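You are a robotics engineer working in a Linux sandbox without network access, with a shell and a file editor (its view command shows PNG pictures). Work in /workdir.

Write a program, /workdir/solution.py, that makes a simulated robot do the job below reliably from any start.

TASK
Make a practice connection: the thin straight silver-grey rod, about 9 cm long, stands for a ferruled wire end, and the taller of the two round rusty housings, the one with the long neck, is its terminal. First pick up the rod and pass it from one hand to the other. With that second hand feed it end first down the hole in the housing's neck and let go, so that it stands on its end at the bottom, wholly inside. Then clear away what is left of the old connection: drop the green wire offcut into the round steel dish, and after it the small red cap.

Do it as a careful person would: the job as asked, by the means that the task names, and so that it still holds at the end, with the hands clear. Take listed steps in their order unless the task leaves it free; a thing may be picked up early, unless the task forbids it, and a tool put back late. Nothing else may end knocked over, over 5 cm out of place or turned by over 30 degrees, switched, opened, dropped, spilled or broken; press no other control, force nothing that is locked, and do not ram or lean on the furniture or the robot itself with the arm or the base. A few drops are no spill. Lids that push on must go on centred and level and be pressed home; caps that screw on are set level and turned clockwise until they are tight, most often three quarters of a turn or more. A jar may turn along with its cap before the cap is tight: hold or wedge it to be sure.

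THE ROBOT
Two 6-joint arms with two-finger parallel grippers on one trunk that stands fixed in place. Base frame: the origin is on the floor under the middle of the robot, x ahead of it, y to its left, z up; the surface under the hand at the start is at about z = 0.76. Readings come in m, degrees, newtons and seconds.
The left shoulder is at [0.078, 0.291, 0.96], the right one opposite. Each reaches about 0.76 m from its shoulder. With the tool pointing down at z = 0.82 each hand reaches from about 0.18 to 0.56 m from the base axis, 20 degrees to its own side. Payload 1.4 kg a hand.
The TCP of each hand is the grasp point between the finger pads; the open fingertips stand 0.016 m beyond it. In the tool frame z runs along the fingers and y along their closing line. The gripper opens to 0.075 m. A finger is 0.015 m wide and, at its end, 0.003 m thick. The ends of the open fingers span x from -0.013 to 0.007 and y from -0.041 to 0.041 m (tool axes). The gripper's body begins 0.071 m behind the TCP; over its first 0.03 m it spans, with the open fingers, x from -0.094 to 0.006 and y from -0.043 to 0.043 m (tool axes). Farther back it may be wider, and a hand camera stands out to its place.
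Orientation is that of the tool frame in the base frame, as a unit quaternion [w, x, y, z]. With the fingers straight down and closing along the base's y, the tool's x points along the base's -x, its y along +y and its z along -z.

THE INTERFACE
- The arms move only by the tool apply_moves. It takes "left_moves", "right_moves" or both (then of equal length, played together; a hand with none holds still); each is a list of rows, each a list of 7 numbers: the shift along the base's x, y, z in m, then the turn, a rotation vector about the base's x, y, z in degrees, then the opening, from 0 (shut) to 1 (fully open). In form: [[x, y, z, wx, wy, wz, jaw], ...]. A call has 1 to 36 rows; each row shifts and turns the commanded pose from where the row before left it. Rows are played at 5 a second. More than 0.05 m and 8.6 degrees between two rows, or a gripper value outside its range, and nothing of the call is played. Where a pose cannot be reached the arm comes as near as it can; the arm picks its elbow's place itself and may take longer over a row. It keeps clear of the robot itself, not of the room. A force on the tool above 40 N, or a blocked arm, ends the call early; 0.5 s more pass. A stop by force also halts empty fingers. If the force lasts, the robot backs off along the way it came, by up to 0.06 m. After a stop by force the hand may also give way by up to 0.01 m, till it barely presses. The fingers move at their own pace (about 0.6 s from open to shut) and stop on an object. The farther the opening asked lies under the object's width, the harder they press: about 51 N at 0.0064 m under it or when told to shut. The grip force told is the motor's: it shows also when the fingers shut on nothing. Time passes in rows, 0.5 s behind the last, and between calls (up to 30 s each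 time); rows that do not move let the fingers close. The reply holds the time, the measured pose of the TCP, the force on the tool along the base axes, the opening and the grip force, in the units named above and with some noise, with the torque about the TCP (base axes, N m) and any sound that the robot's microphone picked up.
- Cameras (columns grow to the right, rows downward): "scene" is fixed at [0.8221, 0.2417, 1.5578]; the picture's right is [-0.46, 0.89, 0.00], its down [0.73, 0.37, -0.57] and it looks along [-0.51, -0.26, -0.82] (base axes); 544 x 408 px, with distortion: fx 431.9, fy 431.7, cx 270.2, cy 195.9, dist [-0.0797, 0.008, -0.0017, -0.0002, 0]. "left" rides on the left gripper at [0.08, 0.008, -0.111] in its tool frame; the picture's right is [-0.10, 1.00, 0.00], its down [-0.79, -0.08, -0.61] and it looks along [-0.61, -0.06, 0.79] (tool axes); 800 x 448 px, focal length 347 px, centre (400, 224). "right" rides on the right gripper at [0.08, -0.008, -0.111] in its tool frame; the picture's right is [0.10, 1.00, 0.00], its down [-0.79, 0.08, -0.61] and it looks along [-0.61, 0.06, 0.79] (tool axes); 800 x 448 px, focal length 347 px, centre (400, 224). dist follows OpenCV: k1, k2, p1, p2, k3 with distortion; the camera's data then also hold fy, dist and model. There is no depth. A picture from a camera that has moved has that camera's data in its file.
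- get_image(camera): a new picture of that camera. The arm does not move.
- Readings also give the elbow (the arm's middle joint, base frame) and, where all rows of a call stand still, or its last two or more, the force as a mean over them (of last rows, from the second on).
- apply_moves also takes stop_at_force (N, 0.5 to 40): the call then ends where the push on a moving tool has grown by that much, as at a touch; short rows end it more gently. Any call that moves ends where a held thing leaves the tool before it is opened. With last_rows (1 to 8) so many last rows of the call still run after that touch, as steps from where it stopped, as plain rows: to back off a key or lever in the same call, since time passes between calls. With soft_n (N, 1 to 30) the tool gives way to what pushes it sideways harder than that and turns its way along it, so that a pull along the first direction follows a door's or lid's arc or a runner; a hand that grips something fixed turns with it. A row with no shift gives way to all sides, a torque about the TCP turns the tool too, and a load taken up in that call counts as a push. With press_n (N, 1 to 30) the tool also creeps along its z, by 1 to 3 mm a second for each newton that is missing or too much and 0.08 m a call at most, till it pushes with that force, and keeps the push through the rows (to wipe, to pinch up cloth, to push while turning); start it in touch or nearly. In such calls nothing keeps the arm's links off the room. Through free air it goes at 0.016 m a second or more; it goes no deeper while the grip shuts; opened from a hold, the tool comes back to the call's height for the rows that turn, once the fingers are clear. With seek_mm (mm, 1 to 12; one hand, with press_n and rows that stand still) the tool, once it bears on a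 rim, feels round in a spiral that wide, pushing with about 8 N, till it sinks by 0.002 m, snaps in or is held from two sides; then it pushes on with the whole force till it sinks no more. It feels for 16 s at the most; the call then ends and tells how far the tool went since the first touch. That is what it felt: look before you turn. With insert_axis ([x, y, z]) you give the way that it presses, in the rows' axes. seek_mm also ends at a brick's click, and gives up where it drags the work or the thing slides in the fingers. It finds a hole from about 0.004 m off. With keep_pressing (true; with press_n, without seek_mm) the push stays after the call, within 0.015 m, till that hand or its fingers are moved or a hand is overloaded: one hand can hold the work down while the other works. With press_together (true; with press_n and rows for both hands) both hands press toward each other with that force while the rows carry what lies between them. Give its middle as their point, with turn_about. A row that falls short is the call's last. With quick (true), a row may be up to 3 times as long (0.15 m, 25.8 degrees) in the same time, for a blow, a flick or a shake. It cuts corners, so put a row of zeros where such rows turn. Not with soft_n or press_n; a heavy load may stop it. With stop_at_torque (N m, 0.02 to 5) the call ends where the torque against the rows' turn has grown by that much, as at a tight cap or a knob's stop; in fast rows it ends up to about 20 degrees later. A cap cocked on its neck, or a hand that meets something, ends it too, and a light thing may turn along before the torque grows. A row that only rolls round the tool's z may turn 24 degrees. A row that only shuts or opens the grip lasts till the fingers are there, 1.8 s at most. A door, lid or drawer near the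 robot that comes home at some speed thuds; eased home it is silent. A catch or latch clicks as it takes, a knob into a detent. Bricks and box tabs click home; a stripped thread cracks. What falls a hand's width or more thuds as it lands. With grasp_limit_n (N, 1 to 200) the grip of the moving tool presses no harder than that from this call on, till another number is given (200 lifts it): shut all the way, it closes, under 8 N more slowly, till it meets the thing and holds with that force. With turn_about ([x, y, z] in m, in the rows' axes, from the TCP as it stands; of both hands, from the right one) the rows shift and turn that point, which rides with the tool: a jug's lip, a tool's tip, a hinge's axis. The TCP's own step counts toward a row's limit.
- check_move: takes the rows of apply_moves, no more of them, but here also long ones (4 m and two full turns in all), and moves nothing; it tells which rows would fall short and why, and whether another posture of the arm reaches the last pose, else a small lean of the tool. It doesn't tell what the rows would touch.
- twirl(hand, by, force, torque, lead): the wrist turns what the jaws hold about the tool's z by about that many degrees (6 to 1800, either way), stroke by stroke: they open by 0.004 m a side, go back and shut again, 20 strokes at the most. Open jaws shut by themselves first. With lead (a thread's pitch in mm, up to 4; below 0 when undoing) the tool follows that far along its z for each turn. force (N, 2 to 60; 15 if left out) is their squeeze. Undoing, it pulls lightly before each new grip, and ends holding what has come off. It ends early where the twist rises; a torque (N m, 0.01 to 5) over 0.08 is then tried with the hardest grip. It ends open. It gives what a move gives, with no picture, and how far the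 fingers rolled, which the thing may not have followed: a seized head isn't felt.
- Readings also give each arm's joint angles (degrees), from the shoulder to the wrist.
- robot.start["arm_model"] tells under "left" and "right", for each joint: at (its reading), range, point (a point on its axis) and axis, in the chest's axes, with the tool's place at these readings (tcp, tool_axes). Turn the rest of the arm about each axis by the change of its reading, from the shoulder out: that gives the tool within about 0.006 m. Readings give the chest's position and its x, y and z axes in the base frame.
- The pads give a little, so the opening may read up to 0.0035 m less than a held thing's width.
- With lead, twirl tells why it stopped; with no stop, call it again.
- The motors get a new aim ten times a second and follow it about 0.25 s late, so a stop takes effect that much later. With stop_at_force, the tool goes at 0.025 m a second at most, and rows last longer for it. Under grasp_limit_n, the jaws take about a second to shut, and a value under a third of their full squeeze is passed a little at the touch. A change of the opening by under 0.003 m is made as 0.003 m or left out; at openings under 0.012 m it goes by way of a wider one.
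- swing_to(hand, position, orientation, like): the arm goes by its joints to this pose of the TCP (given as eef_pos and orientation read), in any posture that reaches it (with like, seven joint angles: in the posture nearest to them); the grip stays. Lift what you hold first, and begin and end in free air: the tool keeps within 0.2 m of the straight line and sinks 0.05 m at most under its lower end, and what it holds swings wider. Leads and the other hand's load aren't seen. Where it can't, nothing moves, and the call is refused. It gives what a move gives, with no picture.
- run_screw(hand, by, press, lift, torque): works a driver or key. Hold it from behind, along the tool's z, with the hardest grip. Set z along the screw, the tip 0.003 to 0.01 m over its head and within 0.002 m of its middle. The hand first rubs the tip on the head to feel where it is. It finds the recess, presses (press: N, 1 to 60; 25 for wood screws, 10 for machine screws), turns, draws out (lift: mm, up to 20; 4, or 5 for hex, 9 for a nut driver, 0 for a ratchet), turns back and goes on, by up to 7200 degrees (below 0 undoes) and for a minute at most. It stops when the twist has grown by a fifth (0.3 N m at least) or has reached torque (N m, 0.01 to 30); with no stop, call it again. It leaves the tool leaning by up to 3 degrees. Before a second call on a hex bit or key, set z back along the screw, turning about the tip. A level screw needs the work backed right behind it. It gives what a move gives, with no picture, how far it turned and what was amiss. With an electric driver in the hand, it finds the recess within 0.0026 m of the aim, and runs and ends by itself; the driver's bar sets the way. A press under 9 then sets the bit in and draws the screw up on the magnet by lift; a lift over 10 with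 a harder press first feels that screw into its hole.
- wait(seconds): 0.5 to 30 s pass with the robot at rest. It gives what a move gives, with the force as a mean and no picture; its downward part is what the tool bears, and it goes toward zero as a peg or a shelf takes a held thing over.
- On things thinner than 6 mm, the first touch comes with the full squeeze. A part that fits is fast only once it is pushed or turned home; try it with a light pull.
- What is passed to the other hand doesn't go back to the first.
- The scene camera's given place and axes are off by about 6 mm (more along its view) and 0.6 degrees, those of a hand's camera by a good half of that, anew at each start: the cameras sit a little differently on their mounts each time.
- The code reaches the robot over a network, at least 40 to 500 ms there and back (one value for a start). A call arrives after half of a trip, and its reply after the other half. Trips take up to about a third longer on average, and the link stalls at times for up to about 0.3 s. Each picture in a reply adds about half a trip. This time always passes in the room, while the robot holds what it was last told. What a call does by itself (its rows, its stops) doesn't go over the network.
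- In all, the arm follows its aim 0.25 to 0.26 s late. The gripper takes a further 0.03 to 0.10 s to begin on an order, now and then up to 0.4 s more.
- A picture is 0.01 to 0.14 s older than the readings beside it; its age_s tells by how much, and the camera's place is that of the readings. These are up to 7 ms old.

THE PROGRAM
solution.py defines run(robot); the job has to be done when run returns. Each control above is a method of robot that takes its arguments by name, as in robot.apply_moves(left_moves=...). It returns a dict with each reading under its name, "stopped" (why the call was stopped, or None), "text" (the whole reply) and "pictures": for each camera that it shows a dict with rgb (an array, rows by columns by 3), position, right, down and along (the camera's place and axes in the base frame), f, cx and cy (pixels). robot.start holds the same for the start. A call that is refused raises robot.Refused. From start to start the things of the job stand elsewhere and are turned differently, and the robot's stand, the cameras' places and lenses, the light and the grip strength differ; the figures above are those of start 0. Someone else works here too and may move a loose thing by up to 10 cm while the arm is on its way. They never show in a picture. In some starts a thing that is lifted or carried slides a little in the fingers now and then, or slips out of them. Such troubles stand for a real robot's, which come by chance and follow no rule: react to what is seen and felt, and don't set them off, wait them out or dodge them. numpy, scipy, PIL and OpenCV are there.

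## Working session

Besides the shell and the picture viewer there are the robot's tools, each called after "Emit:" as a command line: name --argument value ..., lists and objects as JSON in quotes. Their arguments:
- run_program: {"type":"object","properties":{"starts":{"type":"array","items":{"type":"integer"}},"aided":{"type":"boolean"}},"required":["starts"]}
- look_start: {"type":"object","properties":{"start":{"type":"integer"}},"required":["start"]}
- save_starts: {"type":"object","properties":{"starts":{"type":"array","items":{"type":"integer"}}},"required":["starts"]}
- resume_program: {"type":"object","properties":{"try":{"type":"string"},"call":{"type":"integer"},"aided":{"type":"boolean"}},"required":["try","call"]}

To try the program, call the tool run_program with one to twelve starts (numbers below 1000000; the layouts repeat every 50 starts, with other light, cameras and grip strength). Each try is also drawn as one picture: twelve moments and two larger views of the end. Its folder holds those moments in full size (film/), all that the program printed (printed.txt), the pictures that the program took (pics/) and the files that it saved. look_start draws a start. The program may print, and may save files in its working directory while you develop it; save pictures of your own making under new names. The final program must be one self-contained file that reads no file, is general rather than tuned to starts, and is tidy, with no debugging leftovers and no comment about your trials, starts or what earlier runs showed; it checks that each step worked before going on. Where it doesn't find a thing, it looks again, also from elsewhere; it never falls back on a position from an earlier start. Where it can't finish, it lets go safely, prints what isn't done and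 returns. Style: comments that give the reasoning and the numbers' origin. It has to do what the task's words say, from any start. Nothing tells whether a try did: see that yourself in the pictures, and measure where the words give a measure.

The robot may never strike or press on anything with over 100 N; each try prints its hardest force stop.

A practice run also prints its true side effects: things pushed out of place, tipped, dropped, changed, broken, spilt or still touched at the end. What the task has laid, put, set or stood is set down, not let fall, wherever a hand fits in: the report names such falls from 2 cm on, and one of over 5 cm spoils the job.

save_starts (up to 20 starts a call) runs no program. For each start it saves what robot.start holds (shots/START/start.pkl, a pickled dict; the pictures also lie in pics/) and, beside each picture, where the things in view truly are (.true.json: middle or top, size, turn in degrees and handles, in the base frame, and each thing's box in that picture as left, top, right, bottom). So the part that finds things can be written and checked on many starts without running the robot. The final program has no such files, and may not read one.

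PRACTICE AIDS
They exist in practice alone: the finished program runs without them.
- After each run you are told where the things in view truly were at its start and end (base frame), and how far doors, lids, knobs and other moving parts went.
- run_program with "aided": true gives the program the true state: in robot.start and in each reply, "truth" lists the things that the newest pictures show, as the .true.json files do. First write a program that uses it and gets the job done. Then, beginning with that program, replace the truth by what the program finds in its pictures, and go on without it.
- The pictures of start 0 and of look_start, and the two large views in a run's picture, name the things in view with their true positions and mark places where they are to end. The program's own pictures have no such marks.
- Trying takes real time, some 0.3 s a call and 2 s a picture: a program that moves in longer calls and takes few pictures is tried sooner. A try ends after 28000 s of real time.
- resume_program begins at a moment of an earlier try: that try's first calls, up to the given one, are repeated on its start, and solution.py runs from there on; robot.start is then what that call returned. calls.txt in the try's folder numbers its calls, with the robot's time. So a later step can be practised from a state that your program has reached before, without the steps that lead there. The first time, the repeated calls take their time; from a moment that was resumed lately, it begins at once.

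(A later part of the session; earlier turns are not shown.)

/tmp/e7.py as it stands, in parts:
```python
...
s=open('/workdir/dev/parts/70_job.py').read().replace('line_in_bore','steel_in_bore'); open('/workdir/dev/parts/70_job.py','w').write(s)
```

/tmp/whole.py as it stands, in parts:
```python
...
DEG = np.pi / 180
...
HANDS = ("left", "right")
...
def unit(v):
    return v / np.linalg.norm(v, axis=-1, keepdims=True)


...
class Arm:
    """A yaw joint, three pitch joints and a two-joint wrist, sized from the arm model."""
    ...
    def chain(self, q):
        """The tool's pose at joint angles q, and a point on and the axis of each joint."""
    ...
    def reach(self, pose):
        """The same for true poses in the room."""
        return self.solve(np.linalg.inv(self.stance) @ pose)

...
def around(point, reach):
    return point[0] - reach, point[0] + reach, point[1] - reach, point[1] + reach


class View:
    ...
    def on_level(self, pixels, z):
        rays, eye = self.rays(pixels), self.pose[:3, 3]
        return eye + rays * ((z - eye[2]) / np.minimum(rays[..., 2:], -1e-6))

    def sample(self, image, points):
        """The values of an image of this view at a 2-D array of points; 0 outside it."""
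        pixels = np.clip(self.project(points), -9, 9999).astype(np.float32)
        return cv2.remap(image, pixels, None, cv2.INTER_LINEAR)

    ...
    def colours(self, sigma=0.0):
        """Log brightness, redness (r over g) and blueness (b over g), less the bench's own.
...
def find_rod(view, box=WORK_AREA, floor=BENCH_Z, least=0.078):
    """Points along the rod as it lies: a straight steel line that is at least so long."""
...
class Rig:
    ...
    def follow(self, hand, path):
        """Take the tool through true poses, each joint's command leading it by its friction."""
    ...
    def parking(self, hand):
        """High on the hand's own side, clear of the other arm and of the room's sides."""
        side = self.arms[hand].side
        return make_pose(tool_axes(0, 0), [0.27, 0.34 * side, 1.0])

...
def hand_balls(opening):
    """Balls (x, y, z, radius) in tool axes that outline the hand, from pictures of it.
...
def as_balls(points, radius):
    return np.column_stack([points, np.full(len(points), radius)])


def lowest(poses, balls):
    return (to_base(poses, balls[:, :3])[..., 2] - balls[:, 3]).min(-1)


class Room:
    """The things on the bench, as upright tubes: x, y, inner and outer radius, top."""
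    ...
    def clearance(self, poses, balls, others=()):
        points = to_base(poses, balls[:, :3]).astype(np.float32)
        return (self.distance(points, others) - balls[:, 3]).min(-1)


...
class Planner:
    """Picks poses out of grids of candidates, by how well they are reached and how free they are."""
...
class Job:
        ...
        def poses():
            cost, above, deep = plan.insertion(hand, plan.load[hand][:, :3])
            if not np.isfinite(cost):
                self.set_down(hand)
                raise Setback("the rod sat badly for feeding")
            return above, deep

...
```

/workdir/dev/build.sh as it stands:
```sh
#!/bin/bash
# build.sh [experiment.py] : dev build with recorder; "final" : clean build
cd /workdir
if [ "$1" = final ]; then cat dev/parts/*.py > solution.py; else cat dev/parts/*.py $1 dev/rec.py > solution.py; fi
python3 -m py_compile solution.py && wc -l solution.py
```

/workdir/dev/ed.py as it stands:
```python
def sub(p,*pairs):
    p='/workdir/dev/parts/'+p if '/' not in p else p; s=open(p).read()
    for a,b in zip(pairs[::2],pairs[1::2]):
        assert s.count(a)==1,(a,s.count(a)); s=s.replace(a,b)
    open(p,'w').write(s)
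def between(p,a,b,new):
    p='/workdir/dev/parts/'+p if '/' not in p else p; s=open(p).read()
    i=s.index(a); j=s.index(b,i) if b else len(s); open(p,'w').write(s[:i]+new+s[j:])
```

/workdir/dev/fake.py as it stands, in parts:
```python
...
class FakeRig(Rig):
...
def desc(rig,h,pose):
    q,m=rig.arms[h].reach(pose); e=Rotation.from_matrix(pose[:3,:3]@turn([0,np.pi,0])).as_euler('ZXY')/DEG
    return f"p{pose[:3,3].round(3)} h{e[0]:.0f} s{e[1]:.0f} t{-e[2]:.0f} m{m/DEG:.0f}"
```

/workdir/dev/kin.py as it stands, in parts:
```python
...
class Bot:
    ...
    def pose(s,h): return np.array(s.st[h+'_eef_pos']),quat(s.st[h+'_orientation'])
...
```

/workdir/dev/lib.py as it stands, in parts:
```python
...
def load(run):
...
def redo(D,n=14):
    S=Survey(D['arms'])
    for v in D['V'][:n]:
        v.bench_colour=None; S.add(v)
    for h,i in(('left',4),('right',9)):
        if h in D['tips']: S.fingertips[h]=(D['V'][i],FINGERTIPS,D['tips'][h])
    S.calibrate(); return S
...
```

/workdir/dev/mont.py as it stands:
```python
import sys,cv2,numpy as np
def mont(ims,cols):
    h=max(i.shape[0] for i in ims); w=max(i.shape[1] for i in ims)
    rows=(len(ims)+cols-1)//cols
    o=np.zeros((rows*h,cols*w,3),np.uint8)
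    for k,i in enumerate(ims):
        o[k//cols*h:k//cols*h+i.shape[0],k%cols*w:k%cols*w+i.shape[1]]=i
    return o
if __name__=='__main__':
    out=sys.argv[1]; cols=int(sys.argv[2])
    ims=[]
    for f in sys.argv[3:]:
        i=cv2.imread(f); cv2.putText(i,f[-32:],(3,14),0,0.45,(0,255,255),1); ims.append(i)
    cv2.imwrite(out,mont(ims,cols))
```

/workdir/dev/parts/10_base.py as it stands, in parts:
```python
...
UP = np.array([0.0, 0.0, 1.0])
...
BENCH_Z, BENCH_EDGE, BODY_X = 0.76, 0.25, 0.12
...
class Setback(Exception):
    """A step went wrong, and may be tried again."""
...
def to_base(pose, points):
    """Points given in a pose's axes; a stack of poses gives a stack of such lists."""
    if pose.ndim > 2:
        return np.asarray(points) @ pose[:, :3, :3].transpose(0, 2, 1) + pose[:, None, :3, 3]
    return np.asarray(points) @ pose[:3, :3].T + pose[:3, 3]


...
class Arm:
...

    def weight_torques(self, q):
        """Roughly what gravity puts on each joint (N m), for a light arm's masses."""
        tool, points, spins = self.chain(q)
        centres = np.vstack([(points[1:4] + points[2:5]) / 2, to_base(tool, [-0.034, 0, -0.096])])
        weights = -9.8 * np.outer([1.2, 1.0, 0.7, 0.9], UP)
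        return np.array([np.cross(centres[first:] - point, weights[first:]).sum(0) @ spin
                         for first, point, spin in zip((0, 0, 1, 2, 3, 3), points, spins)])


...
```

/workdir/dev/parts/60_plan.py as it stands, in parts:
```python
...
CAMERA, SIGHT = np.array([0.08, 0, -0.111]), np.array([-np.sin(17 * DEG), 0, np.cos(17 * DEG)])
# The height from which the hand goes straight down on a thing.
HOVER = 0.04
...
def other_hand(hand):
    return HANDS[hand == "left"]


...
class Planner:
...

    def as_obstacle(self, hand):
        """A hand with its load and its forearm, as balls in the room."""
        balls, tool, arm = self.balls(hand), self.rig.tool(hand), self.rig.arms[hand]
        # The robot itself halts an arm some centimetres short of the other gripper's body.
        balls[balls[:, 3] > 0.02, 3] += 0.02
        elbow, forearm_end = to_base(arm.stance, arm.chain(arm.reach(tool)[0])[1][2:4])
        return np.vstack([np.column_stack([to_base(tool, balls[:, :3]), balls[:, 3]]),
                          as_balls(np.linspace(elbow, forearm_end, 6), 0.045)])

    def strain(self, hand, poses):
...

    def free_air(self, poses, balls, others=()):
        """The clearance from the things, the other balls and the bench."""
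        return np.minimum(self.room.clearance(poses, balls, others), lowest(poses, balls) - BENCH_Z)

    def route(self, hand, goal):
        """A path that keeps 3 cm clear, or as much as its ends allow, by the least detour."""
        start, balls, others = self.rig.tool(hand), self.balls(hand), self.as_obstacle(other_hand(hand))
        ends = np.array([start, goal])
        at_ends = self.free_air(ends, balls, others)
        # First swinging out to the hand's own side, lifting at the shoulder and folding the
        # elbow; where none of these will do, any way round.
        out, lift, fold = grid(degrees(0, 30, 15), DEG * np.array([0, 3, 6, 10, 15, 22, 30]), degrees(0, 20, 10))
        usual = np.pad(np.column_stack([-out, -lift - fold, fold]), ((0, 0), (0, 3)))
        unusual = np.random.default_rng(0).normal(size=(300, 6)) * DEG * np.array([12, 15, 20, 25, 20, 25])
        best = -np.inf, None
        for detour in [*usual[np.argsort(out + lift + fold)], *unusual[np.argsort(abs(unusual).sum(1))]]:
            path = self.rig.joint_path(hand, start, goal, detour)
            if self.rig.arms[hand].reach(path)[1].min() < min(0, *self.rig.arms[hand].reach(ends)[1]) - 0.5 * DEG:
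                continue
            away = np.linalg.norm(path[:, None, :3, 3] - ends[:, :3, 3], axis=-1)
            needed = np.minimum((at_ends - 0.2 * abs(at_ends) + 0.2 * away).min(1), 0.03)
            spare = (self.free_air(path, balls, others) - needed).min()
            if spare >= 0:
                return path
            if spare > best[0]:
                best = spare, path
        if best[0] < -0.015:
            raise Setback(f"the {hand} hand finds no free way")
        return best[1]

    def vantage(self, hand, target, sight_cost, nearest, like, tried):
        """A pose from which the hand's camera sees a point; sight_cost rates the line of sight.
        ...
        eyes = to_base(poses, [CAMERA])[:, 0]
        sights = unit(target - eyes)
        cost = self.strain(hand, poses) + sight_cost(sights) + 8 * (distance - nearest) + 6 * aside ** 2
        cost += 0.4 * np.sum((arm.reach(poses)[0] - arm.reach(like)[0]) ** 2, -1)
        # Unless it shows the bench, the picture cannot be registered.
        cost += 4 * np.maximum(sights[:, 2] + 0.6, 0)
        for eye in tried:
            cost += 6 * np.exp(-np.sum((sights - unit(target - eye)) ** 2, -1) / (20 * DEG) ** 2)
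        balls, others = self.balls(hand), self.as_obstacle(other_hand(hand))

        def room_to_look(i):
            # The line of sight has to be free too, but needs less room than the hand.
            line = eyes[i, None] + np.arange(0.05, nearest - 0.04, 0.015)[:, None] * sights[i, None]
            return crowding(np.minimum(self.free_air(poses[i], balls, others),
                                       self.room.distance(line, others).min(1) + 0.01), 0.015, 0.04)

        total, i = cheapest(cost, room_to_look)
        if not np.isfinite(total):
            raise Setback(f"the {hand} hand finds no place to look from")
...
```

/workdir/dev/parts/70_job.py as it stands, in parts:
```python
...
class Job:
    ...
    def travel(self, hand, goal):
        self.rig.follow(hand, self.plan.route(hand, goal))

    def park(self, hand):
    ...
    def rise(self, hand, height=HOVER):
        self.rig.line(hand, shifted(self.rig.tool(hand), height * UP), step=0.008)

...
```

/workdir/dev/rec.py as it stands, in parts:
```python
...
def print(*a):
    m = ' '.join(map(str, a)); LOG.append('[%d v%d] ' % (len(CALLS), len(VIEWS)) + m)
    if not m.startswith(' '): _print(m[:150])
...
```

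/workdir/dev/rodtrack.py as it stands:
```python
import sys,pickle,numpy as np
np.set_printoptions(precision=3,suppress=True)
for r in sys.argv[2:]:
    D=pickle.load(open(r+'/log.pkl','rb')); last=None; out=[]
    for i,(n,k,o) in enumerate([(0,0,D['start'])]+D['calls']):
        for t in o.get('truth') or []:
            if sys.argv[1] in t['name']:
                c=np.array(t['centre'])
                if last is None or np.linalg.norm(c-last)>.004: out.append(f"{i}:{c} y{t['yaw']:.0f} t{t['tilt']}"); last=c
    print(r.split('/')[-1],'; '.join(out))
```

```bash
cd /workdir && dev/build.sh && cat dev/t_self.py dev/fake.py dev/t_route.py dev/t_rod.py && cat runs/013_start31/trace.txt | cut -c1-220 | head -60
```

```text
1803 solution.py
from lib import *
def model(D,o,h,q=None):
    q=np.delete(o[h+'_joint angles'],2)*DEG if q is None else q; t,p,_=D['arms'][h].chain(q); b=hand_balls(o[h+'_opening'])
    return np.vstack([np.column_stack([to_base(t,b[:,:3]),b[:,3]]),as_balls(np.linspace(p[2],p[3],6),.045),as_balls(np.linspace(p[1],p[2],6),.045)]), np.vstack([b,np.zeros((12,4))])
def gap(D,o):
    (A,a_),(B,b_)=model(D,o,'left'),model(D,o,'right')
    g=np.linalg.norm(A[:,None,:3]-B[:,:3],axis=-1)-A[:,3:]-B[:,3]; a,b=np.unravel_index(g.argmin(),g.shape)
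    return f"{g.min():.3f} L{a-len(g)} {a_[a]} R{b-len(g)} {b_[b]}"
for r in sys.argv[1:]:
    r=r.split('/')[-1]; D=pickle.load(open(f'/workdir/runs/{r}/log.pkl','rb')); D['arms']={h:Arm(h,D['start']) for h in HANDS}
    for i,(n,k,o) in enumerate(D['calls']):
        for l in o['text'].split('\n'):
            if 'out of reach' in l:
                h=l.split()[0]; rows=np.array(k[h+'_moves']); print(r,i,l[52:],'| of',len(rows),'t',round(o['time']-D['calls'][i-1][2]['time'],1),'\n    ',gap(D,o),o['left_joint angles'],o['right_joint angles'])
                p0=np.array(D['calls'][i-1][2][h+'_eef_pos']); c=p0+np.cumsum(rows[:,:3],0); j=np.linalg.norm(c-o[h+'_eef_pos'],axis=1).argmin(); print('     nearest row',j+1,c[j],'end',c[-1])
import sys,time; sys.path.insert(0,'/workdir/dev')
from lib import *
import copy
class FakeRig(Rig):
    def __init__(s,start):
        s.arms={h:Arm(h,start) for h in HANDS}; s.survey=Survey(s.arms)
        s.dead_ends={h:[] for h in HANDS}; s.tools={h:s.parking(h) for h in HANDS}; s.gaps=dict.fromkeys(HANDS,.075)
    def tool(s,h): return s.tools[h]
    def gap(s,h): return s.gaps[h]
if not os.path.exists('/tmp/room0.pkl'):
    D=tour(TOURS[0]); R=Room(D['V'][1:14]); pickle.dump(R.__dict__,open('/tmp/room0.pkl','wb'))
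def fake(s,seed=None):
    T=truths(s); st=pickle.load(open(f'/workdir/shots/{s}/start.pkl','rb'))
    R=Room.__new__(Room); R.__dict__.update(pickle.load(open('/tmp/room0.pkl','rb')))
    m=np.array([*T['housing']['centre'][:2],MOUTH_Z]); R.clutter=R.clutter+np.append((m-R.mouth)[:2],[0,0,0]); R.mouth=m; R.corner=m+[.135,.2,0]
    R.dish=np.array([*T['dish']['centre'][:2],DISH_RIM_Z]); R.cap=np.array(T['cap']['centre'])
    rig=FakeRig(st)
    a=np.radians(T['rod']['yaw']); rod=np.array(T['rod']['centre'])+np.outer(np.linspace(-.5,.5,17)*ROD_LENGTH,[np.cos(a),np.sin(a),0])
    a=np.radians(T['wire']['yaw']+90); u=np.linspace(-.5,.5,17); wire=np.array(T['wire']['centre'])+np.outer(u*.08,[np.cos(a),np.sin(a),0])+np.outer((u**2*4-.5)*.018,[-np.sin(a),np.cos(a),0])
    return rig,R,Planner(rig,R),rod,wire
def desc(rig,h,pose):
    q,m=rig.arms[h].reach(pose); e=Rotation.from_matrix(pose[:3,:3]@turn([0,np.pi,0])).as_euler('ZXY')/DEG
    return f"p{pose[:3,3].round(3)} h{e[0]:.0f} s{e[1]:.0f} t{-e[2]:.0f} m{m/DEG:.0f}"
from fake import *
rig,R,P,rod,wire=fake(2)
P.load['right']=as_balls(np.linspace([-.03,0,.0135],[.055,0,.0135],17),.002); rig.gaps['right']=.003
G=make_pose(tool_axes(-68*DEG,-31*DEG,13*DEG),[.434,.102,.854]); rig.tools['right']=shifted(G,-.022*G[:3,2])
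V=P.vantage('left',to_base(G,P.load['right'][12,:3]),lambda s:8*(1-abs(s@G[:3,1])),.21,rig.tool('left'),[]); print(desc(rig,'left',V))
path=rig.joint_path('left',rig.tool('left'),V); b=P.balls('left'); o=P.as_obstacle('right')
print(P.free_air(path,b,o),P.free_air(path,b), (to_base(path,b[:,:3])[...,0]-b[:,3]).min(1))
print(len(P.route('left',V)))
import sys; sys.path.insert(0,'/workdir/dev')
from lib import *
from multiprocessing import Pool
def one(r):
    r=r.split('/')[-1]; D=load(r); rod=None; out=[]; j=0; calls=[(0,0,D['start'])]+D['calls']; n=[0,0,0]
    for i,v in enumerate(D['V'][:60]):
        while j<=v.call:
            for t in calls[j][2].get('truth') or []:
                if 'welding' in t['name']: rod=t
            j+=1
        if i<2 or not(i<13 or 'locate' in v.tag or 'pick' in v.tag): continue
        if 'pick' in v.tag and 'connect' not in v.tag: continue
        c=np.array(rod['centre']); lies=c[2]<.765; a=rod['yaw']*DEG; way=np.array([np.cos(a),np.sin(a),0])
        if 'pick' in v.tag: f=find_rod(v,around(c,.08),least=.078 if 'views_of' in v.tag else .04)
        else: f=find_rod(v)
        if f is None:
            if lies and 'pick' in v.tag: out.append(f'{i}:pickmiss')
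            n[0]+=lies
        else:
            e=f.mean(0)-c; al=e@way; ac=np.linalg.norm((e-al*way)[:2])
            if not lies or ac>.012 or abs(al)>.025: out.append(f'{i}{v.camera[0]}:FALSE {f.mean(0)[:2].round(2)}'); n[2]+=1
            else:
                n[1]+=1
                if 'views_of < pick' in v.tag and abs(al)>.0035: out.append(f'{i}:along {al*1e3:.0f}')
    return f'{r} miss/ok/false {n} '+' '.join(out)
with Pool(2) as p:
    for l in p.map(one,sys.argv[1:]): print(l)
[50 t113 v16] settle: right miss [ 1.7 -1.3 -7.5] F [2.4, 1.1, 5.4]
[51 t115 v16] grip: right to 0.000 f200: gap 0.0027 force 58.3 z -0.0004
[52 t117 v16] pick: rod right p[ 0.426 -0.177  0.813] h94 s0 t-1 m32 root [-30.9  -0.   13.5] tip [54.1  0.  13.5] gap 0.0027
[52 t117 v16] meeting: 1.6 p[ 0.378 -0.047  0.841] h-79 s-11 t-46 m23 wanted [-3.5  0.   1.6] [39.   0.  75.3]
[56 v16] Setback: INJECTED slip of giver at [ 0.38  -0.046  0.856].
[98 t230 v28] settle: left miss [ 1.1 -0.4 -6.6] F [-4.6, 3.1, 6.4]
[99 t231 v28] grip: left to 0.000 f200: gap 0.0033 force 57.9 z -0.0014
[100 t233 v28] pick: rod left p[0.366 0.022 0.813] h-84 s-0 t3 m41 root [-29.3  -0.   15.4] tip [51.6  0.  11.2] gap 0.0033
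[100 t233 v28] meeting: 1.7 p[ 0.401 -0.106  0.857] h60 s-0 t-27 m22 wanted [-6.8  0.   4.2] [53.3  0.  64.3]
[104 v28] Setback: the right arm stopped: a pose was out of its reach.
[106 t262 v28] meeting: 1.7 p[ 0.401 -0.106  0.857] h60 s-0 t-27 m22 wanted [-6.8  0.   4.2] [53.3  0.  64.3]
[110 v28] Setback: the right arm stopped: a pose was out of its reach.
[112 t283 v28] meeting: 1.7 p[ 0.401 -0.106  0.857] h60 s-0 t-27 m22 wanted [-6.8  0.   4.2] [53.3  0.  64.3]
[116 v28] Setback: the right arm stopped: a pose was out of its reach.
[118 t304 v28] meeting: 1.7 p[ 0.401 -0.106  0.857] h60 s-0 t-27 m22 wanted [-6.8  0.   4.2] [53.3  0.  64.3]
[128 t322 v31] inspect: left root [-26.8   0.   16.4] tip [58.   0.  10.5] gap 0.0033 err [ 0.7 -2.8 -0.1]
[128 t322 v31] taking: 0.6 p[ 0.364 -0.149  0.873] h-58 s56 t21 m12
[129 v31] Setback: the right hand finds no free way.
[130 v31] Setback: the right hand finds no free way.
[131 v31] Setback: the right hand finds no free way.
[132 v31] Setback: the right hand finds no free way.
[133 v31] Setback: the right hand finds no free way.
[134 v31] Setback: the right hand finds no free way.
[135 v31] Setback: the right hand finds no free way.
[136 v31] Setback: the right hand finds no free way.
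[137 v31] Setback: the right hand finds no free way.
[138 v31] Setback: the right hand finds no free way.
[139 v31] Setback: the right hand finds no free way.
[140 v31] Setback: the right hand finds no free way.
[140 v31] Not done: passing the rod and standing it in the housing; dropping the green wire into the dish; dropping the red cap into the dish; getting the hands empty and clear.
```

```bash
cd /workdir/dev && python3 t_self.py ../runs/013_start31 ../runs/010_start6 ../runs/011_start4 2>&1 | cut -c1-330; cat > t_stuck.py <<'E'
from fake import *
r='013_start31'; D=load(r); S=redo(D); R=Room(D['V'][2:14])
rig=FakeRig(D['start']); rig.arms=D['arms']; rig.survey=S; P=Planner(rig,R)
def at(c):
    o=D['calls'][c][2]
    for h in HANDS:
        arm=rig.arms[h]; q=np.delete(o[h+'_joint angles'],2)*DEG; rig.tools[h]=arm.stance@arm.chain(q+arm.zero_errors)[0]; rig.gaps[h]=o[h+'_opening']
for c in (102,103,109,115,121,122,127,128):
    at(c); print(c,D['calls'][c][0],desc(rig,'left',rig.tools['left']),'|',desc(rig,'right',rig.tools['right']),(rig.arms['right'].reach(rig.tools['right'])[0]/DEG).round())
pickle.dump((rig,R),open('/tmp/stuck.pkl','wb'))
E
python3 t_stuck.py
```

```text
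013_start31 102 m can: row 23 (row 23: the arm would meet the other arm; short by 0.02 m and 6.0 degrees) | of 35 t 7.0 
     -0.013 L-14 [ 0.085  0.    -0.118  0.03 ] R-7 [0. 0. 0. 0.] [36.8, 54.8, 0.0, 56.5, 60.9, 61.4, 94.4] [26.7, 26.7, 0.0, 122.2, 81.1, 132.2, -41.5]
     nearest row 22 [ 0.264 -0.346  0.928] end [ 0.32  -0.079  0.882]
013_start31 108 m can: row 24 (row 24: the arm would meet the other arm; short by 0.02 m and 6.0 degrees) | of 36 t 7.2 
     -0.017 L-14 [ 0.085  0.    -0.118  0.03 ] R-7 [0. 0. 0. 0.] [36.7, 54.7, 0.0, 56.0, 61.9, 61.3, 94.3] [27.3, 27.3, 0.0, 121.1, 81.6, 132.1, -40.9]
     nearest row 23 [ 0.263 -0.349  0.925] end [ 0.318 -0.082  0.88 ]
013_start31 114 m can: row 24 (row 24: the arm would meet the other arm; short by 0.016 m and 4.0 degrees) | of 36 t 7.4 
     -0.016 L-14 [ 0.085  0.    -0.118  0.03 ] R-7 [0. 0. 0. 0.] [36.6, 54.7, 0.0, 55.9, 61.4, 61.2, 94.2] [27.9, 27.7, 0.0, 121.4, 80.7, 132.8, -41.2]
     nearest row 23 [ 0.265 -0.35   0.925] end [ 0.32  -0.083  0.88 ]
011_start4 52  can: row 15 (row 15: the arm would meet the other arm; short by 0.003 m and 1.0 degrees) | of 29 t 5.8 
     0.016 L-15 [-0.044  0.    -0.166  0.075] R-14 [ 0.085  0.    -0.118  0.03 ] [30.4, 5.8, 0.0, 115.7, 73.3, 130.7, 1.6] [37.5, 49.0, 0.0, 60.0, 48.6, 76.7, 102.5]
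     nearest row 15 [0.284 0.292 0.961] end [0.362 0.104 0.962]
102 apply_moves p[ 0.411 -0.1    0.881] h60 s-2 t-27 m22 | p[ 0.257 -0.343  0.92 ] h83 s3 t-59 m7 [ 27.  27. 121.  77. 134. -39.]
103 swing_to p[ 0.411 -0.1    0.881] h60 s-2 t-27 m22 | p[ 0.257 -0.343  0.921] h83 s3 t-59 m7 [ 27.  27. 121.  77. 134. -39.]
109 swing_to p[ 0.411 -0.098  0.884] h60 s-1 t-27 m22 | p[ 0.26  -0.339  0.921] h83 s3 t-59 m6 [ 28.  27. 120.  78. 134. -39.]
115 swing_to p[ 0.413 -0.099  0.885] h60 s-2 t-28 m22 | p[ 0.263 -0.338  0.918] h84 s2 t-59 m7 [ 28.  28. 120.  77. 134. -39.]
121 wait p[ 0.406 -0.101  0.879] h59 s-1 t-28 m23 | p[ 0.309 -0.072  0.881] h90 s-46 t-30 m22 [ 63.  40.  92.  62. 140.  -8.]Traceback (most recent call last):
  File "/workdir/dev/t_stuck.py", line 9, in <module>
    at(c); print(c,D['calls'][c][0],desc(rig,'left',rig.tools['left']),'|',desc(rig,'right',rig.tools['right']),(rig.arms['right'].reach(rig.tools['right'])[0]/DEG).round())
    ~~^^^
  File "/workdir/dev/t_stuck.py", line 7, in at
    arm=rig.arms[h]; q=np.delete(o[h+'_joint angles'],2)*DEG; rig.tools[h]=arm.stance@arm.chain(q+arm.zero_errors)[0]; rig.gaps[h]=o[h+'_opening']
                                 ~^^^^^^^^^^^^^^^^^^^
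KeyError: 'left_joint angles'
```

```bash
cd /workdir/dev && cat > /tmp/e.py <<'E'
import sys; sys.path.insert(0,'/workdir/dev')
from ed import *
sub('10_base.py','''    def weight_torques(self, q):''','''    def forearm(self, poses):
        """Points along the forearm, for each of a stack of true poses."""
        yaw, shoulder, elbow = self.reach(poses)[0].T[:3, :, None, None]
        out = np.cos(yaw) * [1, 0, 0] - np.sin(yaw) * [0, self.side, 0]
        upper, fore = (np.sin(pitch) * out + np.cos(pitch) * UP
                       for pitch in (shoulder, shoulder + elbow - self.crook))
        return to_base(self.stance, self.base + self.offset * out + self.links[0] * upper
                       + np.linspace(0, self.links[1], 6)[:, None] * fore)

    def weight_torques(self, q):''')
sub('60_plan.py','''    def as_obstacle(self, hand):
        """A hand with its load and its forearm, as balls in the room."""
        balls, tool, arm = self.balls(hand), self.rig.tool(hand), self.rig.arms[hand]
        # The robot itself halts an arm some centimetres short of the other gripper's body.
        balls[balls[:, 3] > 0.02, 3] += 0.02
        elbow, forearm_end = to_base(arm.stance, arm.chain(arm.reach(tool)[0])[1][2:4])
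        return np.vstack([np.column_stack([to_base(tool, balls[:, :3]), balls[:, 3]]),
                          as_balls(np.linspace(elbow, forearm_end, 6), 0.045)])
''','''    def as_obstacle(self, hand):
        """A hand with its load and its forearm, as balls in the room."""
        balls, tool = self.balls(hand), self.rig.tool(hand)
        # The robot itself halts an arm some centimetres short of the other gripper's body.
        balls[balls[:, 3] > 0.02, 3] += 0.02
        return np.vstack([np.column_stack([to_base(tool, balls[:, :3]), balls[:, 3]]),
                          as_balls(self.rig.arms[hand].forearm(tool[None])[0], FOREARM_RADIUS)])
''','''    def free_air(self, poses, balls, others=()):
        """The clearance from the things, the other balls and the bench."""
        return np.minimum(self.room.clearance(poses, balls, others), lowest(poses, balls) - BENCH_Z)

    def route(self, hand, goal):
        """A path that keeps 3 cm clear, or as much as its ends allow, by the least detour."""
        start, balls, others = self.rig.tool(hand), self.balls(hand), self.as_obstacle(other_hand(hand))
        ends = np.array([start, goal])
        at_ends = self.free_air(ends, balls, others)
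''','''    def free_air(self, poses, balls, others=()):
        """The clearance from the things, the other balls and the bench."""
        return np.minimum(self.room.clearance(poses, balls, others), lowest(poses, balls) - BENCH_Z)

    def elbow_room(self, hand, poses, others):
        """The clearance of a forearm from balls; these may be others for each pose."""
        points = self.rig.arms[hand].forearm(poses)[:, None]
        gaps = np.linalg.norm(points - others[..., None, :3], axis=-1) - others[..., 3:]
        return gaps.min((1, 2)) - FOREARM_RADIUS

    def leeway(self, hand, poses):
        """The clearance of a hand with its load and forearm from everything, as things stand."""
        others = self.as_obstacle(other_hand(hand))
        return np.minimum(self.free_air(poses, self.balls(hand), others), self.elbow_room(hand, poses, others))

    def route(self, hand, goal):
        """A path that keeps 3 cm clear, or as much as its ends allow, by the least detour; or None."""
        start = self.rig.tool(hand)
        ends = np.array([start, goal])
        at_ends = self.leeway(hand, ends)
''','spare = (self.free_air(path, balls, others) - needed).min()','spare = (self.leeway(hand, path) - needed).min()',
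'''        if best[0] < -0.015:
            raise Setback(f"the {hand} hand finds no free way")
        return best[1]
''','''        return best[1] if best[0] > -0.015 else None
''','''        balls, others = self.balls(hand), self.as_obstacle(other_hand(hand))

        def room_to_look''','''        others = self.as_obstacle(other_hand(hand))

        def room_to_look''','np.minimum(self.free_air(poses[i], balls, others),','np.minimum(self.leeway(hand, poses[i]),',
'''# The height from which''','''FOREARM_RADIUS = 0.045
# The height from which''')
E
python3 /tmp/e.py; cat > t_stuck.py <<'E'
from fake import *
r='013_start31'; D=load(r); S=redo(D); R=Room(D['V'][2:14])
rig=FakeRig(D['start']); rig.arms=D['arms']; rig.survey=S; P=Planner(rig,R)
def at(c):
    o=D['calls'][c][2]
    for h in HANDS:
        arm=rig.arms[h]; q=np.delete(o[h+'_joint angles'],2)*DEG; rig.tools[h]=arm.stance@arm.chain(q+arm.zero_errors)[0]; rig.gaps[h]=o[h+'_opening']
P.load['left']=as_balls(np.linspace([-.0268,0,.0164],[.058,0,.0105],17),.002)
for c in (100,102,121,129):
    at(c); print(c,D['calls'][c][0],desc(rig,'left',rig.tools['left']),'|',desc(rig,'right',rig.tools['right']),(rig.arms['right'].reach(rig.tools['right'])[0]/DEG).round())
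    for h in HANDS:
        t=time.time(); p=P.route(h,rig.parking(h)); print('   ',h,P.leeway(h,rig.tools[h][None]),P.elbow_room(h,rig.tools[h][None],P.as_obstacle(other_hand(h))),None if p is None else len(p),round(time.time()-t,1))
a=rig.arms['left']; print(a.forearm(rig.tools['left'][None])[0,[0,-1]], to_base(a.stance,a.chain(a.reach(rig.tools['left'])[0])[1][2:4]))
at(102); rig.tools['right']=rig.parking('right'); pose=rig.tools['left']
V=P.vantage('right',to_base(pose,P.load['left'][12,:3]),lambda s:8*(1-abs(s@pose[:3,1])),.21,rig.tool('right'),[]); print(desc(rig,'right',V),P.leeway('right',V[None])); p=P.route('right',V); print(None if p is None else P.leeway('right',p))
E
python3 t_stuck.py
```

```text
100 apply_moves p[ 0.411 -0.1    0.881] h60 s-2 t-27 m22 | p[ 0.269 -0.34   1.004] h0 s-0 t0 m3 [-8.  1. 99. 81. 90. -8.]
    left [0.055] [0.245] 25 0.0
    right [0.033] [0.229] 4 0.0
102 apply_moves p[ 0.411 -0.1    0.881] h60 s-2 t-27 m22 | p[ 0.257 -0.343  0.92 ] h83 s3 t-59 m7 [ 27.  27. 121.  77. 134. -39.]
    left [0.006] [0.129] 25 0.0
    right [-0.014] [-0.014] 12 0.0
121 wait p[ 0.406 -0.101  0.879] h59 s-1 t-28 m23 | p[ 0.309 -0.072  0.881] h90 s-46 t-30 m22 [ 63.  40.  92.  62. 140.  -8.]
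    left [0.026] [0.026] 25 0.0
    right [0.024] [0.026] None 2.0
129 wait p[ 0.401 -0.111  0.862] h60 s-1 t-27 m22 | p[ 0.309 -0.07   0.882] h90 s-46 t-30 m22 [ 63.  40.  92.  62. 140.  -8.]
    left [0.015] [0.015] 25 0.0
    right [0.015] [0.015] None 2.0
[[ 0.258  0.152  1.108]
 [ 0.451 -0.005  1.063]] [[ 0.258  0.152  1.108]
 [ 0.451 -0.005  1.063]]
p[ 0.321 -0.088  1.003] h-15 s15 t40 m42 [0.028]
[0.039 0.043 0.047 0.051 0.056 0.061 0.065 0.065 0.065 0.057 0.048 0.043 0.04  0.042 0.046 0.053 0.051 0.045 0.043 0.042 0.042 0.044 0.046 0.048 0.05  0.048 0.045 0.042 0.04  0.038 0.034 0.031 0.028
 0.024 0.021 0.02  0.021 0.024 0.028]
```

```bash
cd /workdir/dev && cat t_meet.py && cat > /tmp/e.py <<'E'
import sys; sys.path.insert(0,'/workdir/dev')
from ed import *
sub('70_job.py','''        self.rig.follow(hand, self.plan.route(hand, goal))
''','''        rig, other = self.rig, other_hand(hand)
        path = self.plan.route(hand, goal)
        if path is not None:
            return rig.follow(hand, path)
        # The next try is to go another way, and the other arm makes room for it.
        rig.dead_ends[hand].extend(rig.arms[hand].reach(np.array([rig.tool(hand), goal]))[0])
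        path = self.plan.route(other, rig.parking(other))
        if path is None:
            self.rise(max(HANDS, key=lambda hand: rig.tool(hand)[2, 3]))
        else:
            rig.follow(other, path)
        raise Setback(f"the {hand} hand found no free way")
''')
E
python3 /tmp/e.py; cat > t_elb.py <<'E'
from lib import *
# smallest forearm-to-other-hand gap in recorded runs
def model(D,o,h):
    q=np.delete(o[h+'_joint angles'],2)*DEG; t,p,_=D['arms'][h].chain(q); b=hand_balls(o[h+'_opening']); b[b[:,3]>.02,3]+=.02
    return np.column_stack([to_base(t,b[:,:3]),b[:,3]]),np.linspace(p[2],p[3],6)
for r in sys.argv[1:]:
    r=r.split('/')[-1]; D=pickle.load(open(f'/workdir/runs/{r}/log.pkl','rb')); D['arms']={h:Arm(h,D['start']) for h in HANDS}; best=(9,)
    for i,(n,k,o) in enumerate(D['calls']):
        if 'left_joint angles' not in o: continue
        M={h:model(D,o,h) for h in HANDS}
        for h in HANDS:
            B=M[other_hand(h)][0]; g=(np.linalg.norm(M[h][1][:,None]-B[:,:3],axis=-1)-B[:,3]).min()-.045
            best=min(best,(round(g,3),i,h,o['left_opening'],o['right_opening']))
    print(r,best)
E
python3 t_elb.py ../runs/01[123]_*
```

```text
from fake import *
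from multiprocessing import Pool
def one(s):
    rig,R,P,rod,wire=fake(s); t=time.time()
    g=min([P.grasp(h,ROD,rod,cost_for_passing) for h in HANDS],key=lambda g:g.cost); taker=other_hand(g.hand)
    P.load[g.hand]=as_balls(longer_end_last(g.load),ROD_RADIUS); rig.gaps[g.hand]=.004
    (c0,above,deep),a=min([(P.insertion(taker,rod_in_second_hand(a)),a) for a in degrees(30,55,5)],key=lambda r:r[0][0]); w=rod_in_second_hand(a)
    c,G=P.meeting(g.hand,w); rig.tools[g.hand]=G; c2,T=P.taking(taker,w)
    t=time.time();V=P.vantage(taker,to_base(G,P.load[g.hand][12,:3]),lambda s:8*(1-abs(s@G[:3,1])),.21,rig.tool(taker),[]); t=time.time()-t
    ang=np.degrees(np.arccos(abs(unit(to_base(V,CAMERA)-G[:3,3])@G[:3,1])))
    rig.tools[g.hand]=rig.parking(g.hand); P.load[g.hand]=NOTHING; b=[]
    for h in HANDS:
        tried=[]
        for k in range(3):
            V=P.vantage(h,R.mouth,down_the_bore,.18,above if h==taker else rig.tool(h),tried); tried.append(to_base(V,CAMERA)); u=unit(tried[-1]-R.mouth); b.append('%.0f@%.0f'%(np.degrees(np.arccos(u[2])),np.degrees(np.arctan2(u[1],u[0]))))
    return f"{s} {g.hand[0]} g{g.cost:.1f} a{a/DEG:.0f} meet {c:.1f} {desc(rig,g.hand,G)} take {c2:.1f} {desc(rig,taker,T)} v{ang:.0f} {t:.1f}s "+' '.join(b)
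with Pool(4) as p:
    for l in p.map(one,list(map(int,sys.argv[1:]))): print(l)
011_start10 (np.float64(0.109), 60, 'right', 0.0259, 0.0029)
011_start11 (np.float64(0.04), 60, 'right', 0.0266, 0.003)
011_start12 (np.float64(0.036), 60, 'right', 0.0262, 0.0029)
011_start14 (np.float64(0.044), 59, 'right', 0.075, 0.0028)
011_start15 (np.float64(0.046), 57, 'right', 0.0751, 0.0027)
011_start16 (np.float64(0.033), 56, 'right', 0.0749, 0.003)
011_start18 (np.float64(0.045), 60, 'right', 0.0266, 0.003)
011_start4 (np.float64(0.026), 66, 'right', 0.0259, 0.0029)
011_start5 (np.float64(0.078), 75, 'left', 0.0027, 0.0751)
011_start6 (np.float64(0.083), 39, 'left', 0.075, 0.075)
011_start7 (np.float64(0.044), 60, 'right', 0.0257, 0.0029)
011_start8 (np.float64(0.032), 62, 'right', 0.0262, 0.0028)
012_start117 (np.float64(0.039), 55, 'right', 0.0751, 0.0029)
012_start1421 (np.float64(0.046), 60, 'right', 0.0259, 0.0028)
012_start219 (np.float64(0.075), 0, 'right', 0.0751, 0.0751)
012_start2522 (np.float64(0.039), 60, 'right', 0.0265, 0.0029)
012_start320 (np.float64(0.038), 62, 'right', 0.0266, 0.0029)
012_start3623 (np.float64(0.043), 60, 'right', 0.0261, 0.003)
012_start47724 (np.float64(0.047), 52, 'right', 0.075, 0.0028)
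012_start58825 (np.float64(0.077), 55, 'right', 0.0751, 0.0029)
012_start69926 (np.float64(0.058), 60, 'right', 0.026, 0.0028)
012_start701027 (np.float64(0.042), 60, 'right', 0.0265, 0.0027)
012_start811128 (np.float64(0.061), 62, 'right', 0.0266, 0.0026)
012_start921229 (np.float64(0.031), 61, 'right', 0.0265, 0.0029)
013_start30 (np.float64(0.032), 77, 'left', 0.0032, 0.0745)
013_start31 (np.float64(-0.037), 108, 'right', 0.0033, 0.075)
013_start32 (np.float64(0.076), 60, 'right', 0.0262, 0.0027)
013_start33 (np.float64(0.087), 252, 'right', 0.0746, 0.0749)
013_start34 (np.float64(0.115), 0, 'left', 0.0751, 0.0751)
013_start35 (np.float64(0.051), 79, 'right', 0.0263, 0.0032)
013_start36 (np.float64(0.066), 75, 'right', 0.0751, 0.0033)
013_start37 (np.float64(0.086), 74, 'right', 0.0749, 0.003)
```

```bash
cd /workdir; cut -c1-200 runs/013_start34/trace.txt | head -40; cat dev/v_at.py; cd dev; python3 rodtrack.py welding ../runs/013_start34 | cut -c1-200 | tail -8
```

```text
[48 t103 v16] settle: right miss [ 0.8  0.4 -7.5] F [0.3, -1.9, 7.5]
[49 t104 v16] grip: right to 0.000 f200: gap 0.003 force 53.7 z -0.0005
[50 t106 v16] pick: rod right p[ 0.434 -0.171  0.815] h-81 s-0 t0 m23 root [-30.1   0.   13.5] tip [52.9 -0.  13.5] gap 0.003
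[50 t106 v16] meeting: 2.1 p[0.468 0.103 0.905] h-68 s13 t-31 m14 wanted [-4.7  0.   2.4] [44.1  0.  72. ]
[54 v16] Setback: INJECTED slip of giver at [ 0.474 -0.066  0.858].
[89 v27] Setback: the rod is not to be seen.
[133 v41] Setback: the rod is no longer where it was seen.
[168 v52] Setback: the rod is not to be seen.
[202 v63] Setback: the rod is not to be seen.
[236 v74] Setback: the rod is not to be seen.
[270 v85] Setback: the rod is not to be seen.
[304 v96] Setback: the rod is not to be seen.
[305 v96] Not done: passing the rod and standing it in the housing; dropping the green wire into the dish; dropping the red cap into the dish.
import sys; sys.path.insert(0,'/workdir/dev')
from lib import *
D=load(sys.argv[1]); c=np.array([float(a) for a in sys.argv[2].split(',')]); ims=[]
for i in map(int,sys.argv[3:]):
    v=D['V'][i]; p=Patch(around(c,.08),c[2],.0006); im=np.ascontiguousarray(v.sample(v.rgb,p.points)[::-1,::-1,::-1]); cv2.putText(im,f'{i} {v.camera}',(3,12),0,.45,(0,255,255),1); ims.append(im)
while len(ims)%5: ims.append(0*ims[0])
cv2.imwrite('/workdir/view/v.png',np.vstack([np.hstack(ims[i:i+5]) for i in range(0,len(ims),5)]))
013_start34 0:[ 0.433 -0.159  0.762] y-81 t0; 50:[ 0.434 -0.157  0.801] y-81 t0; 51:[ 0.476 -0.063  0.859] y-75 t13; 52:[ 0.5   -0.058  0.762] y-74 t117
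```

```bash
cd /workdir/dev && python3 v_at.py 013_start34 0.5,-0.058,0.762 16 17 18 19 20 21 22 23 24 25 26 37 38 39 40
```

```text
(no output)
```

View /workdir/view/v.png

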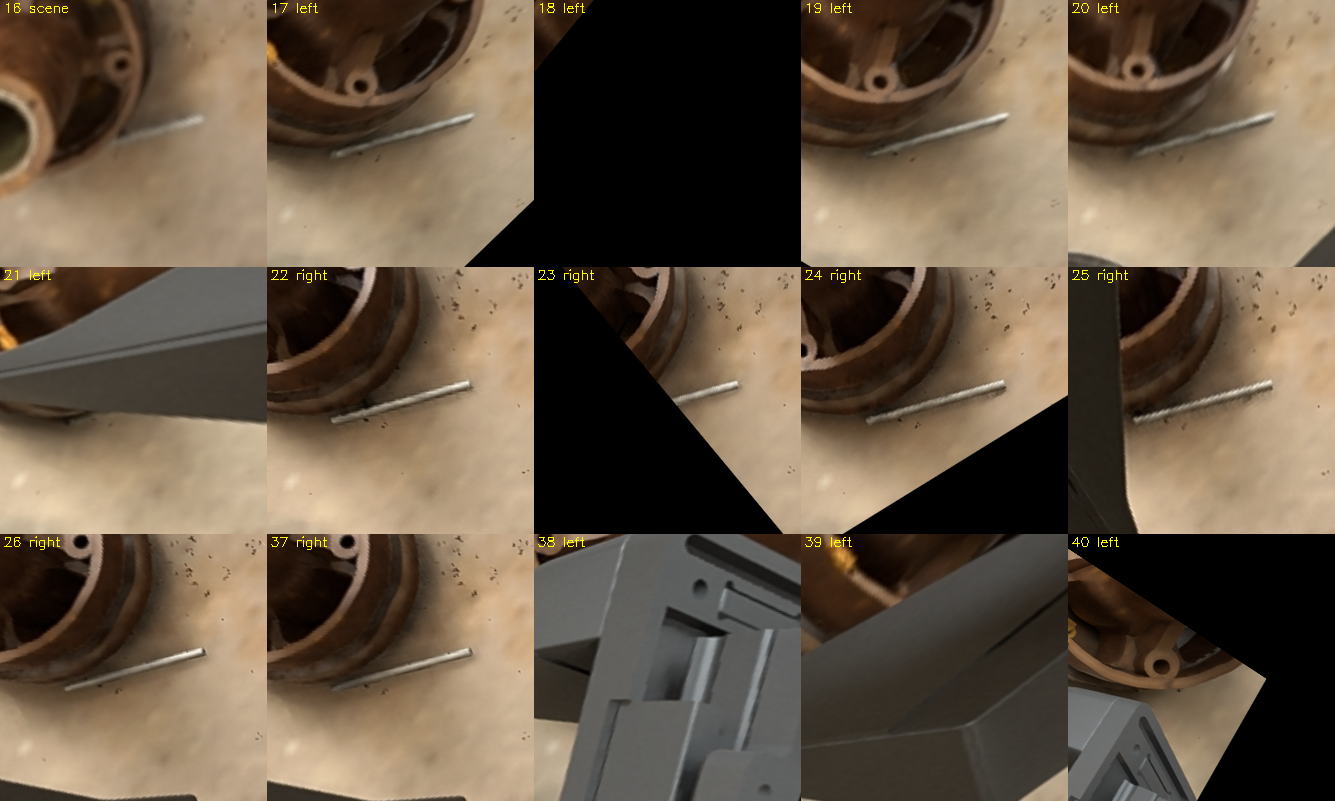

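```bash
cd /workdir/dev && cat > /tmp/t.py <<'E'
import sys; sys.path.insert(0,'/workdir/dev')
from lib import *
D=load('013_start34'); c=np.array([.5,-.058,.762])
for i in list(range(16,27))+list(range(27,38)):
    v=D['V'][i]; f=find_rod(v); g=find_rod(v,around(c,.08)); h=find_rod(v,around(c,.08),least=.04)
    print(i,v.camera,*[None if a is None else (a[0,:2],a[-1,:2],round(np.linalg.norm(a[0]-a[-1]),3)) for a in (f,g,h)])
for i in (38,39,40): v=D['V'][i]; print(v.on_level([[400,150.]],.762),v.pose[:3,3])
E
python3 /tmp/t.py | sed 's/array//g; s/np.float64//g'
```

```text
16 scene None None (([ 0.509, -0.1  ]), ([ 0.497, -0.055]), (0.047))
17 left None None (([ 0.511, -0.102]), ([ 0.495, -0.046]), (0.058))
18 left None None None
19 left None None (([ 0.511, -0.103]), ([ 0.495, -0.045]), (0.06))
20 left None None (([ 0.512, -0.102]), ([ 0.495, -0.043]), (0.061))
21 left None None None
22 right None None (([ 0.511, -0.1  ]), ([ 0.496, -0.049]), (0.053))
23 right None None None
24 right None None (([ 0.511, -0.1  ]), ([ 0.491, -0.032]), (0.071))
25 right None None (([ 0.511, -0.101]), ([ 0.497, -0.054]), (0.049))
26 right None None (([ 0.51 , -0.099]), ([ 0.496, -0.05 ]), (0.051))
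27 scene None None (([ 0.509, -0.1  ]), ([ 0.497, -0.055]), (0.047))
28 left None None (([ 0.511, -0.103]), ([ 0.491, -0.031]), (0.075))
29 left None None None
30 left None None (([ 0.511, -0.102]), ([ 0.494, -0.043]), (0.061))
31 left None None (([ 0.512, -0.102]), ([ 0.496, -0.049]), (0.055))
32 left None None None
33 right None None (([ 0.511, -0.1  ]), ([ 0.496, -0.049]), (0.053))
34 right None None None
35 right None None (([ 0.511, -0.1  ]), ([ 0.496, -0.049]), (0.053))
36 right None None (([ 0.511, -0.101]), ([ 0.496, -0.048]), (0.055))
37 right None None (([ 0.51, -0.1 ]), ([ 0.497, -0.051]), (0.051))
[[0.442 0.18  0.762]] [0.465 0.234 0.968]
[[0.474 0.19  0.762]] [0.353 0.253 0.942]
[[0.465 0.157 0.762]] [0.519 0.131 0.944]
```

```bash
cd /workdir/dev && cat > /tmp/t.py <<'E'
import sys; sys.path.insert(0,'/workdir/dev')
from lib import *
np.set_printoptions(precision=2)
D=load('013_start34'); a=np.array([.511,-.101,.762]); way=unit(np.array([-.02,.07,0])); ac=np.cross(UP,way)
for i in (19,22,26):
    v=D['V'][i]; C=v.colours(.5)
    s=np.arange(0,.096,.008); o=np.arange(-.003,.0031,.0005)
    P=(a+s[:,None,None]*way+o[None,:,None]*ac).astype(np.float32); val=v.sample(C,P); j=val[...,0].argmax(1); mid=P[np.arange(len(s)),j]
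    for off in (-.006,0,.006):
        w=v.sample(C,(mid+off*ac)[None].astype(np.float32))[0]; print(i,off,'L',w[:,0],'G',w[:,2]-w[:,1])
E
python3 /tmp/t.py
```

```text
19 -0.006 L [-0.04 -0.16 -0.34 -0.51 -0.7  -0.78 -0.92 -1.16 -1.27 -1.47 -1.55 -1.32] G [-0.03 -0.04 -0.07 -0.05 -0.06 -0.08 -0.13 -0.16 -0.26 -0.31 -0.33 -0.21]
19 0 L [ 0.32  0.32  0.13  0.05 -0.03 -0.11 -0.24 -0.3  -0.47 -0.49 -0.57 -0.86] G [ 0.23  0.25  0.25  0.24  0.22  0.22  0.19  0.19  0.17  0.13  0.13 -0.13]
19 0.006 L [ 0.   -0.3  -0.34 -0.41 -0.52 -0.65 -0.67 -0.7  -0.73 -0.79 -0.73 -0.61] G [ 0.05  0.   -0.01 -0.02 -0.04 -0.07 -0.11 -0.14 -0.13 -0.14 -0.15 -0.12]
22 -0.006 L [-0.07 -0.22 -0.42 -0.53 -0.72 -0.82 -1.16 -1.34 -2.24 -1.78 -1.9  -1.36] G [-0.05 -0.08 -0.09 -0.11 -0.11 -0.1  -0.2  -0.19 -0.37 -0.48 -0.61 -0.25]
22 0 L [-0.07  0.33  0.14  0.17 -0.11 -0.01 -0.09 -0.17 -0.32 -0.29 -0.46 -0.9 ] G [-0.01  0.26  0.22  0.24  0.18  0.18  0.2   0.2   0.17  0.15  0.14 -0.22]
22 0.006 L [-0.23 -0.22 -0.37 -0.48 -0.58 -0.57 -0.64 -0.61 -0.68 -0.74 -0.82 -0.6 ] G [ 0.05  0.01 -0.04 -0.06 -0.07 -0.07 -0.13 -0.11 -0.15 -0.18 -0.21 -0.13]
26 -0.006 L [-0.12 -0.34 -0.52 -0.65 -0.8  -0.87 -1.02 -1.32 -1.48 -1.61 -1.68 -1.6 ] G [-0.03 -0.07 -0.07 -0.07 -0.09 -0.1  -0.13 -0.18 -0.2  -0.41 -0.48 -0.39]
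26 0 L [-0.09  0.31  0.24  0.09 -0.07 -0.21 -0.4  -0.47 -0.49 -0.43 -0.43 -0.85] G [ 0.06  0.31  0.27  0.25  0.25  0.21  0.19  0.22  0.17  0.15  0.16 -0.08]
26 0.006 L [-0.22 -0.35 -0.51 -0.55 -0.63 -0.73 -0.77 -0.83 -0.85 -0.85 -0.87 -0.81] G [ 0.05  0.   -0.05 -0.05 -0.1  -0.12 -0.17 -0.16 -0.18 -0.17 -0.18 -0.16]
```

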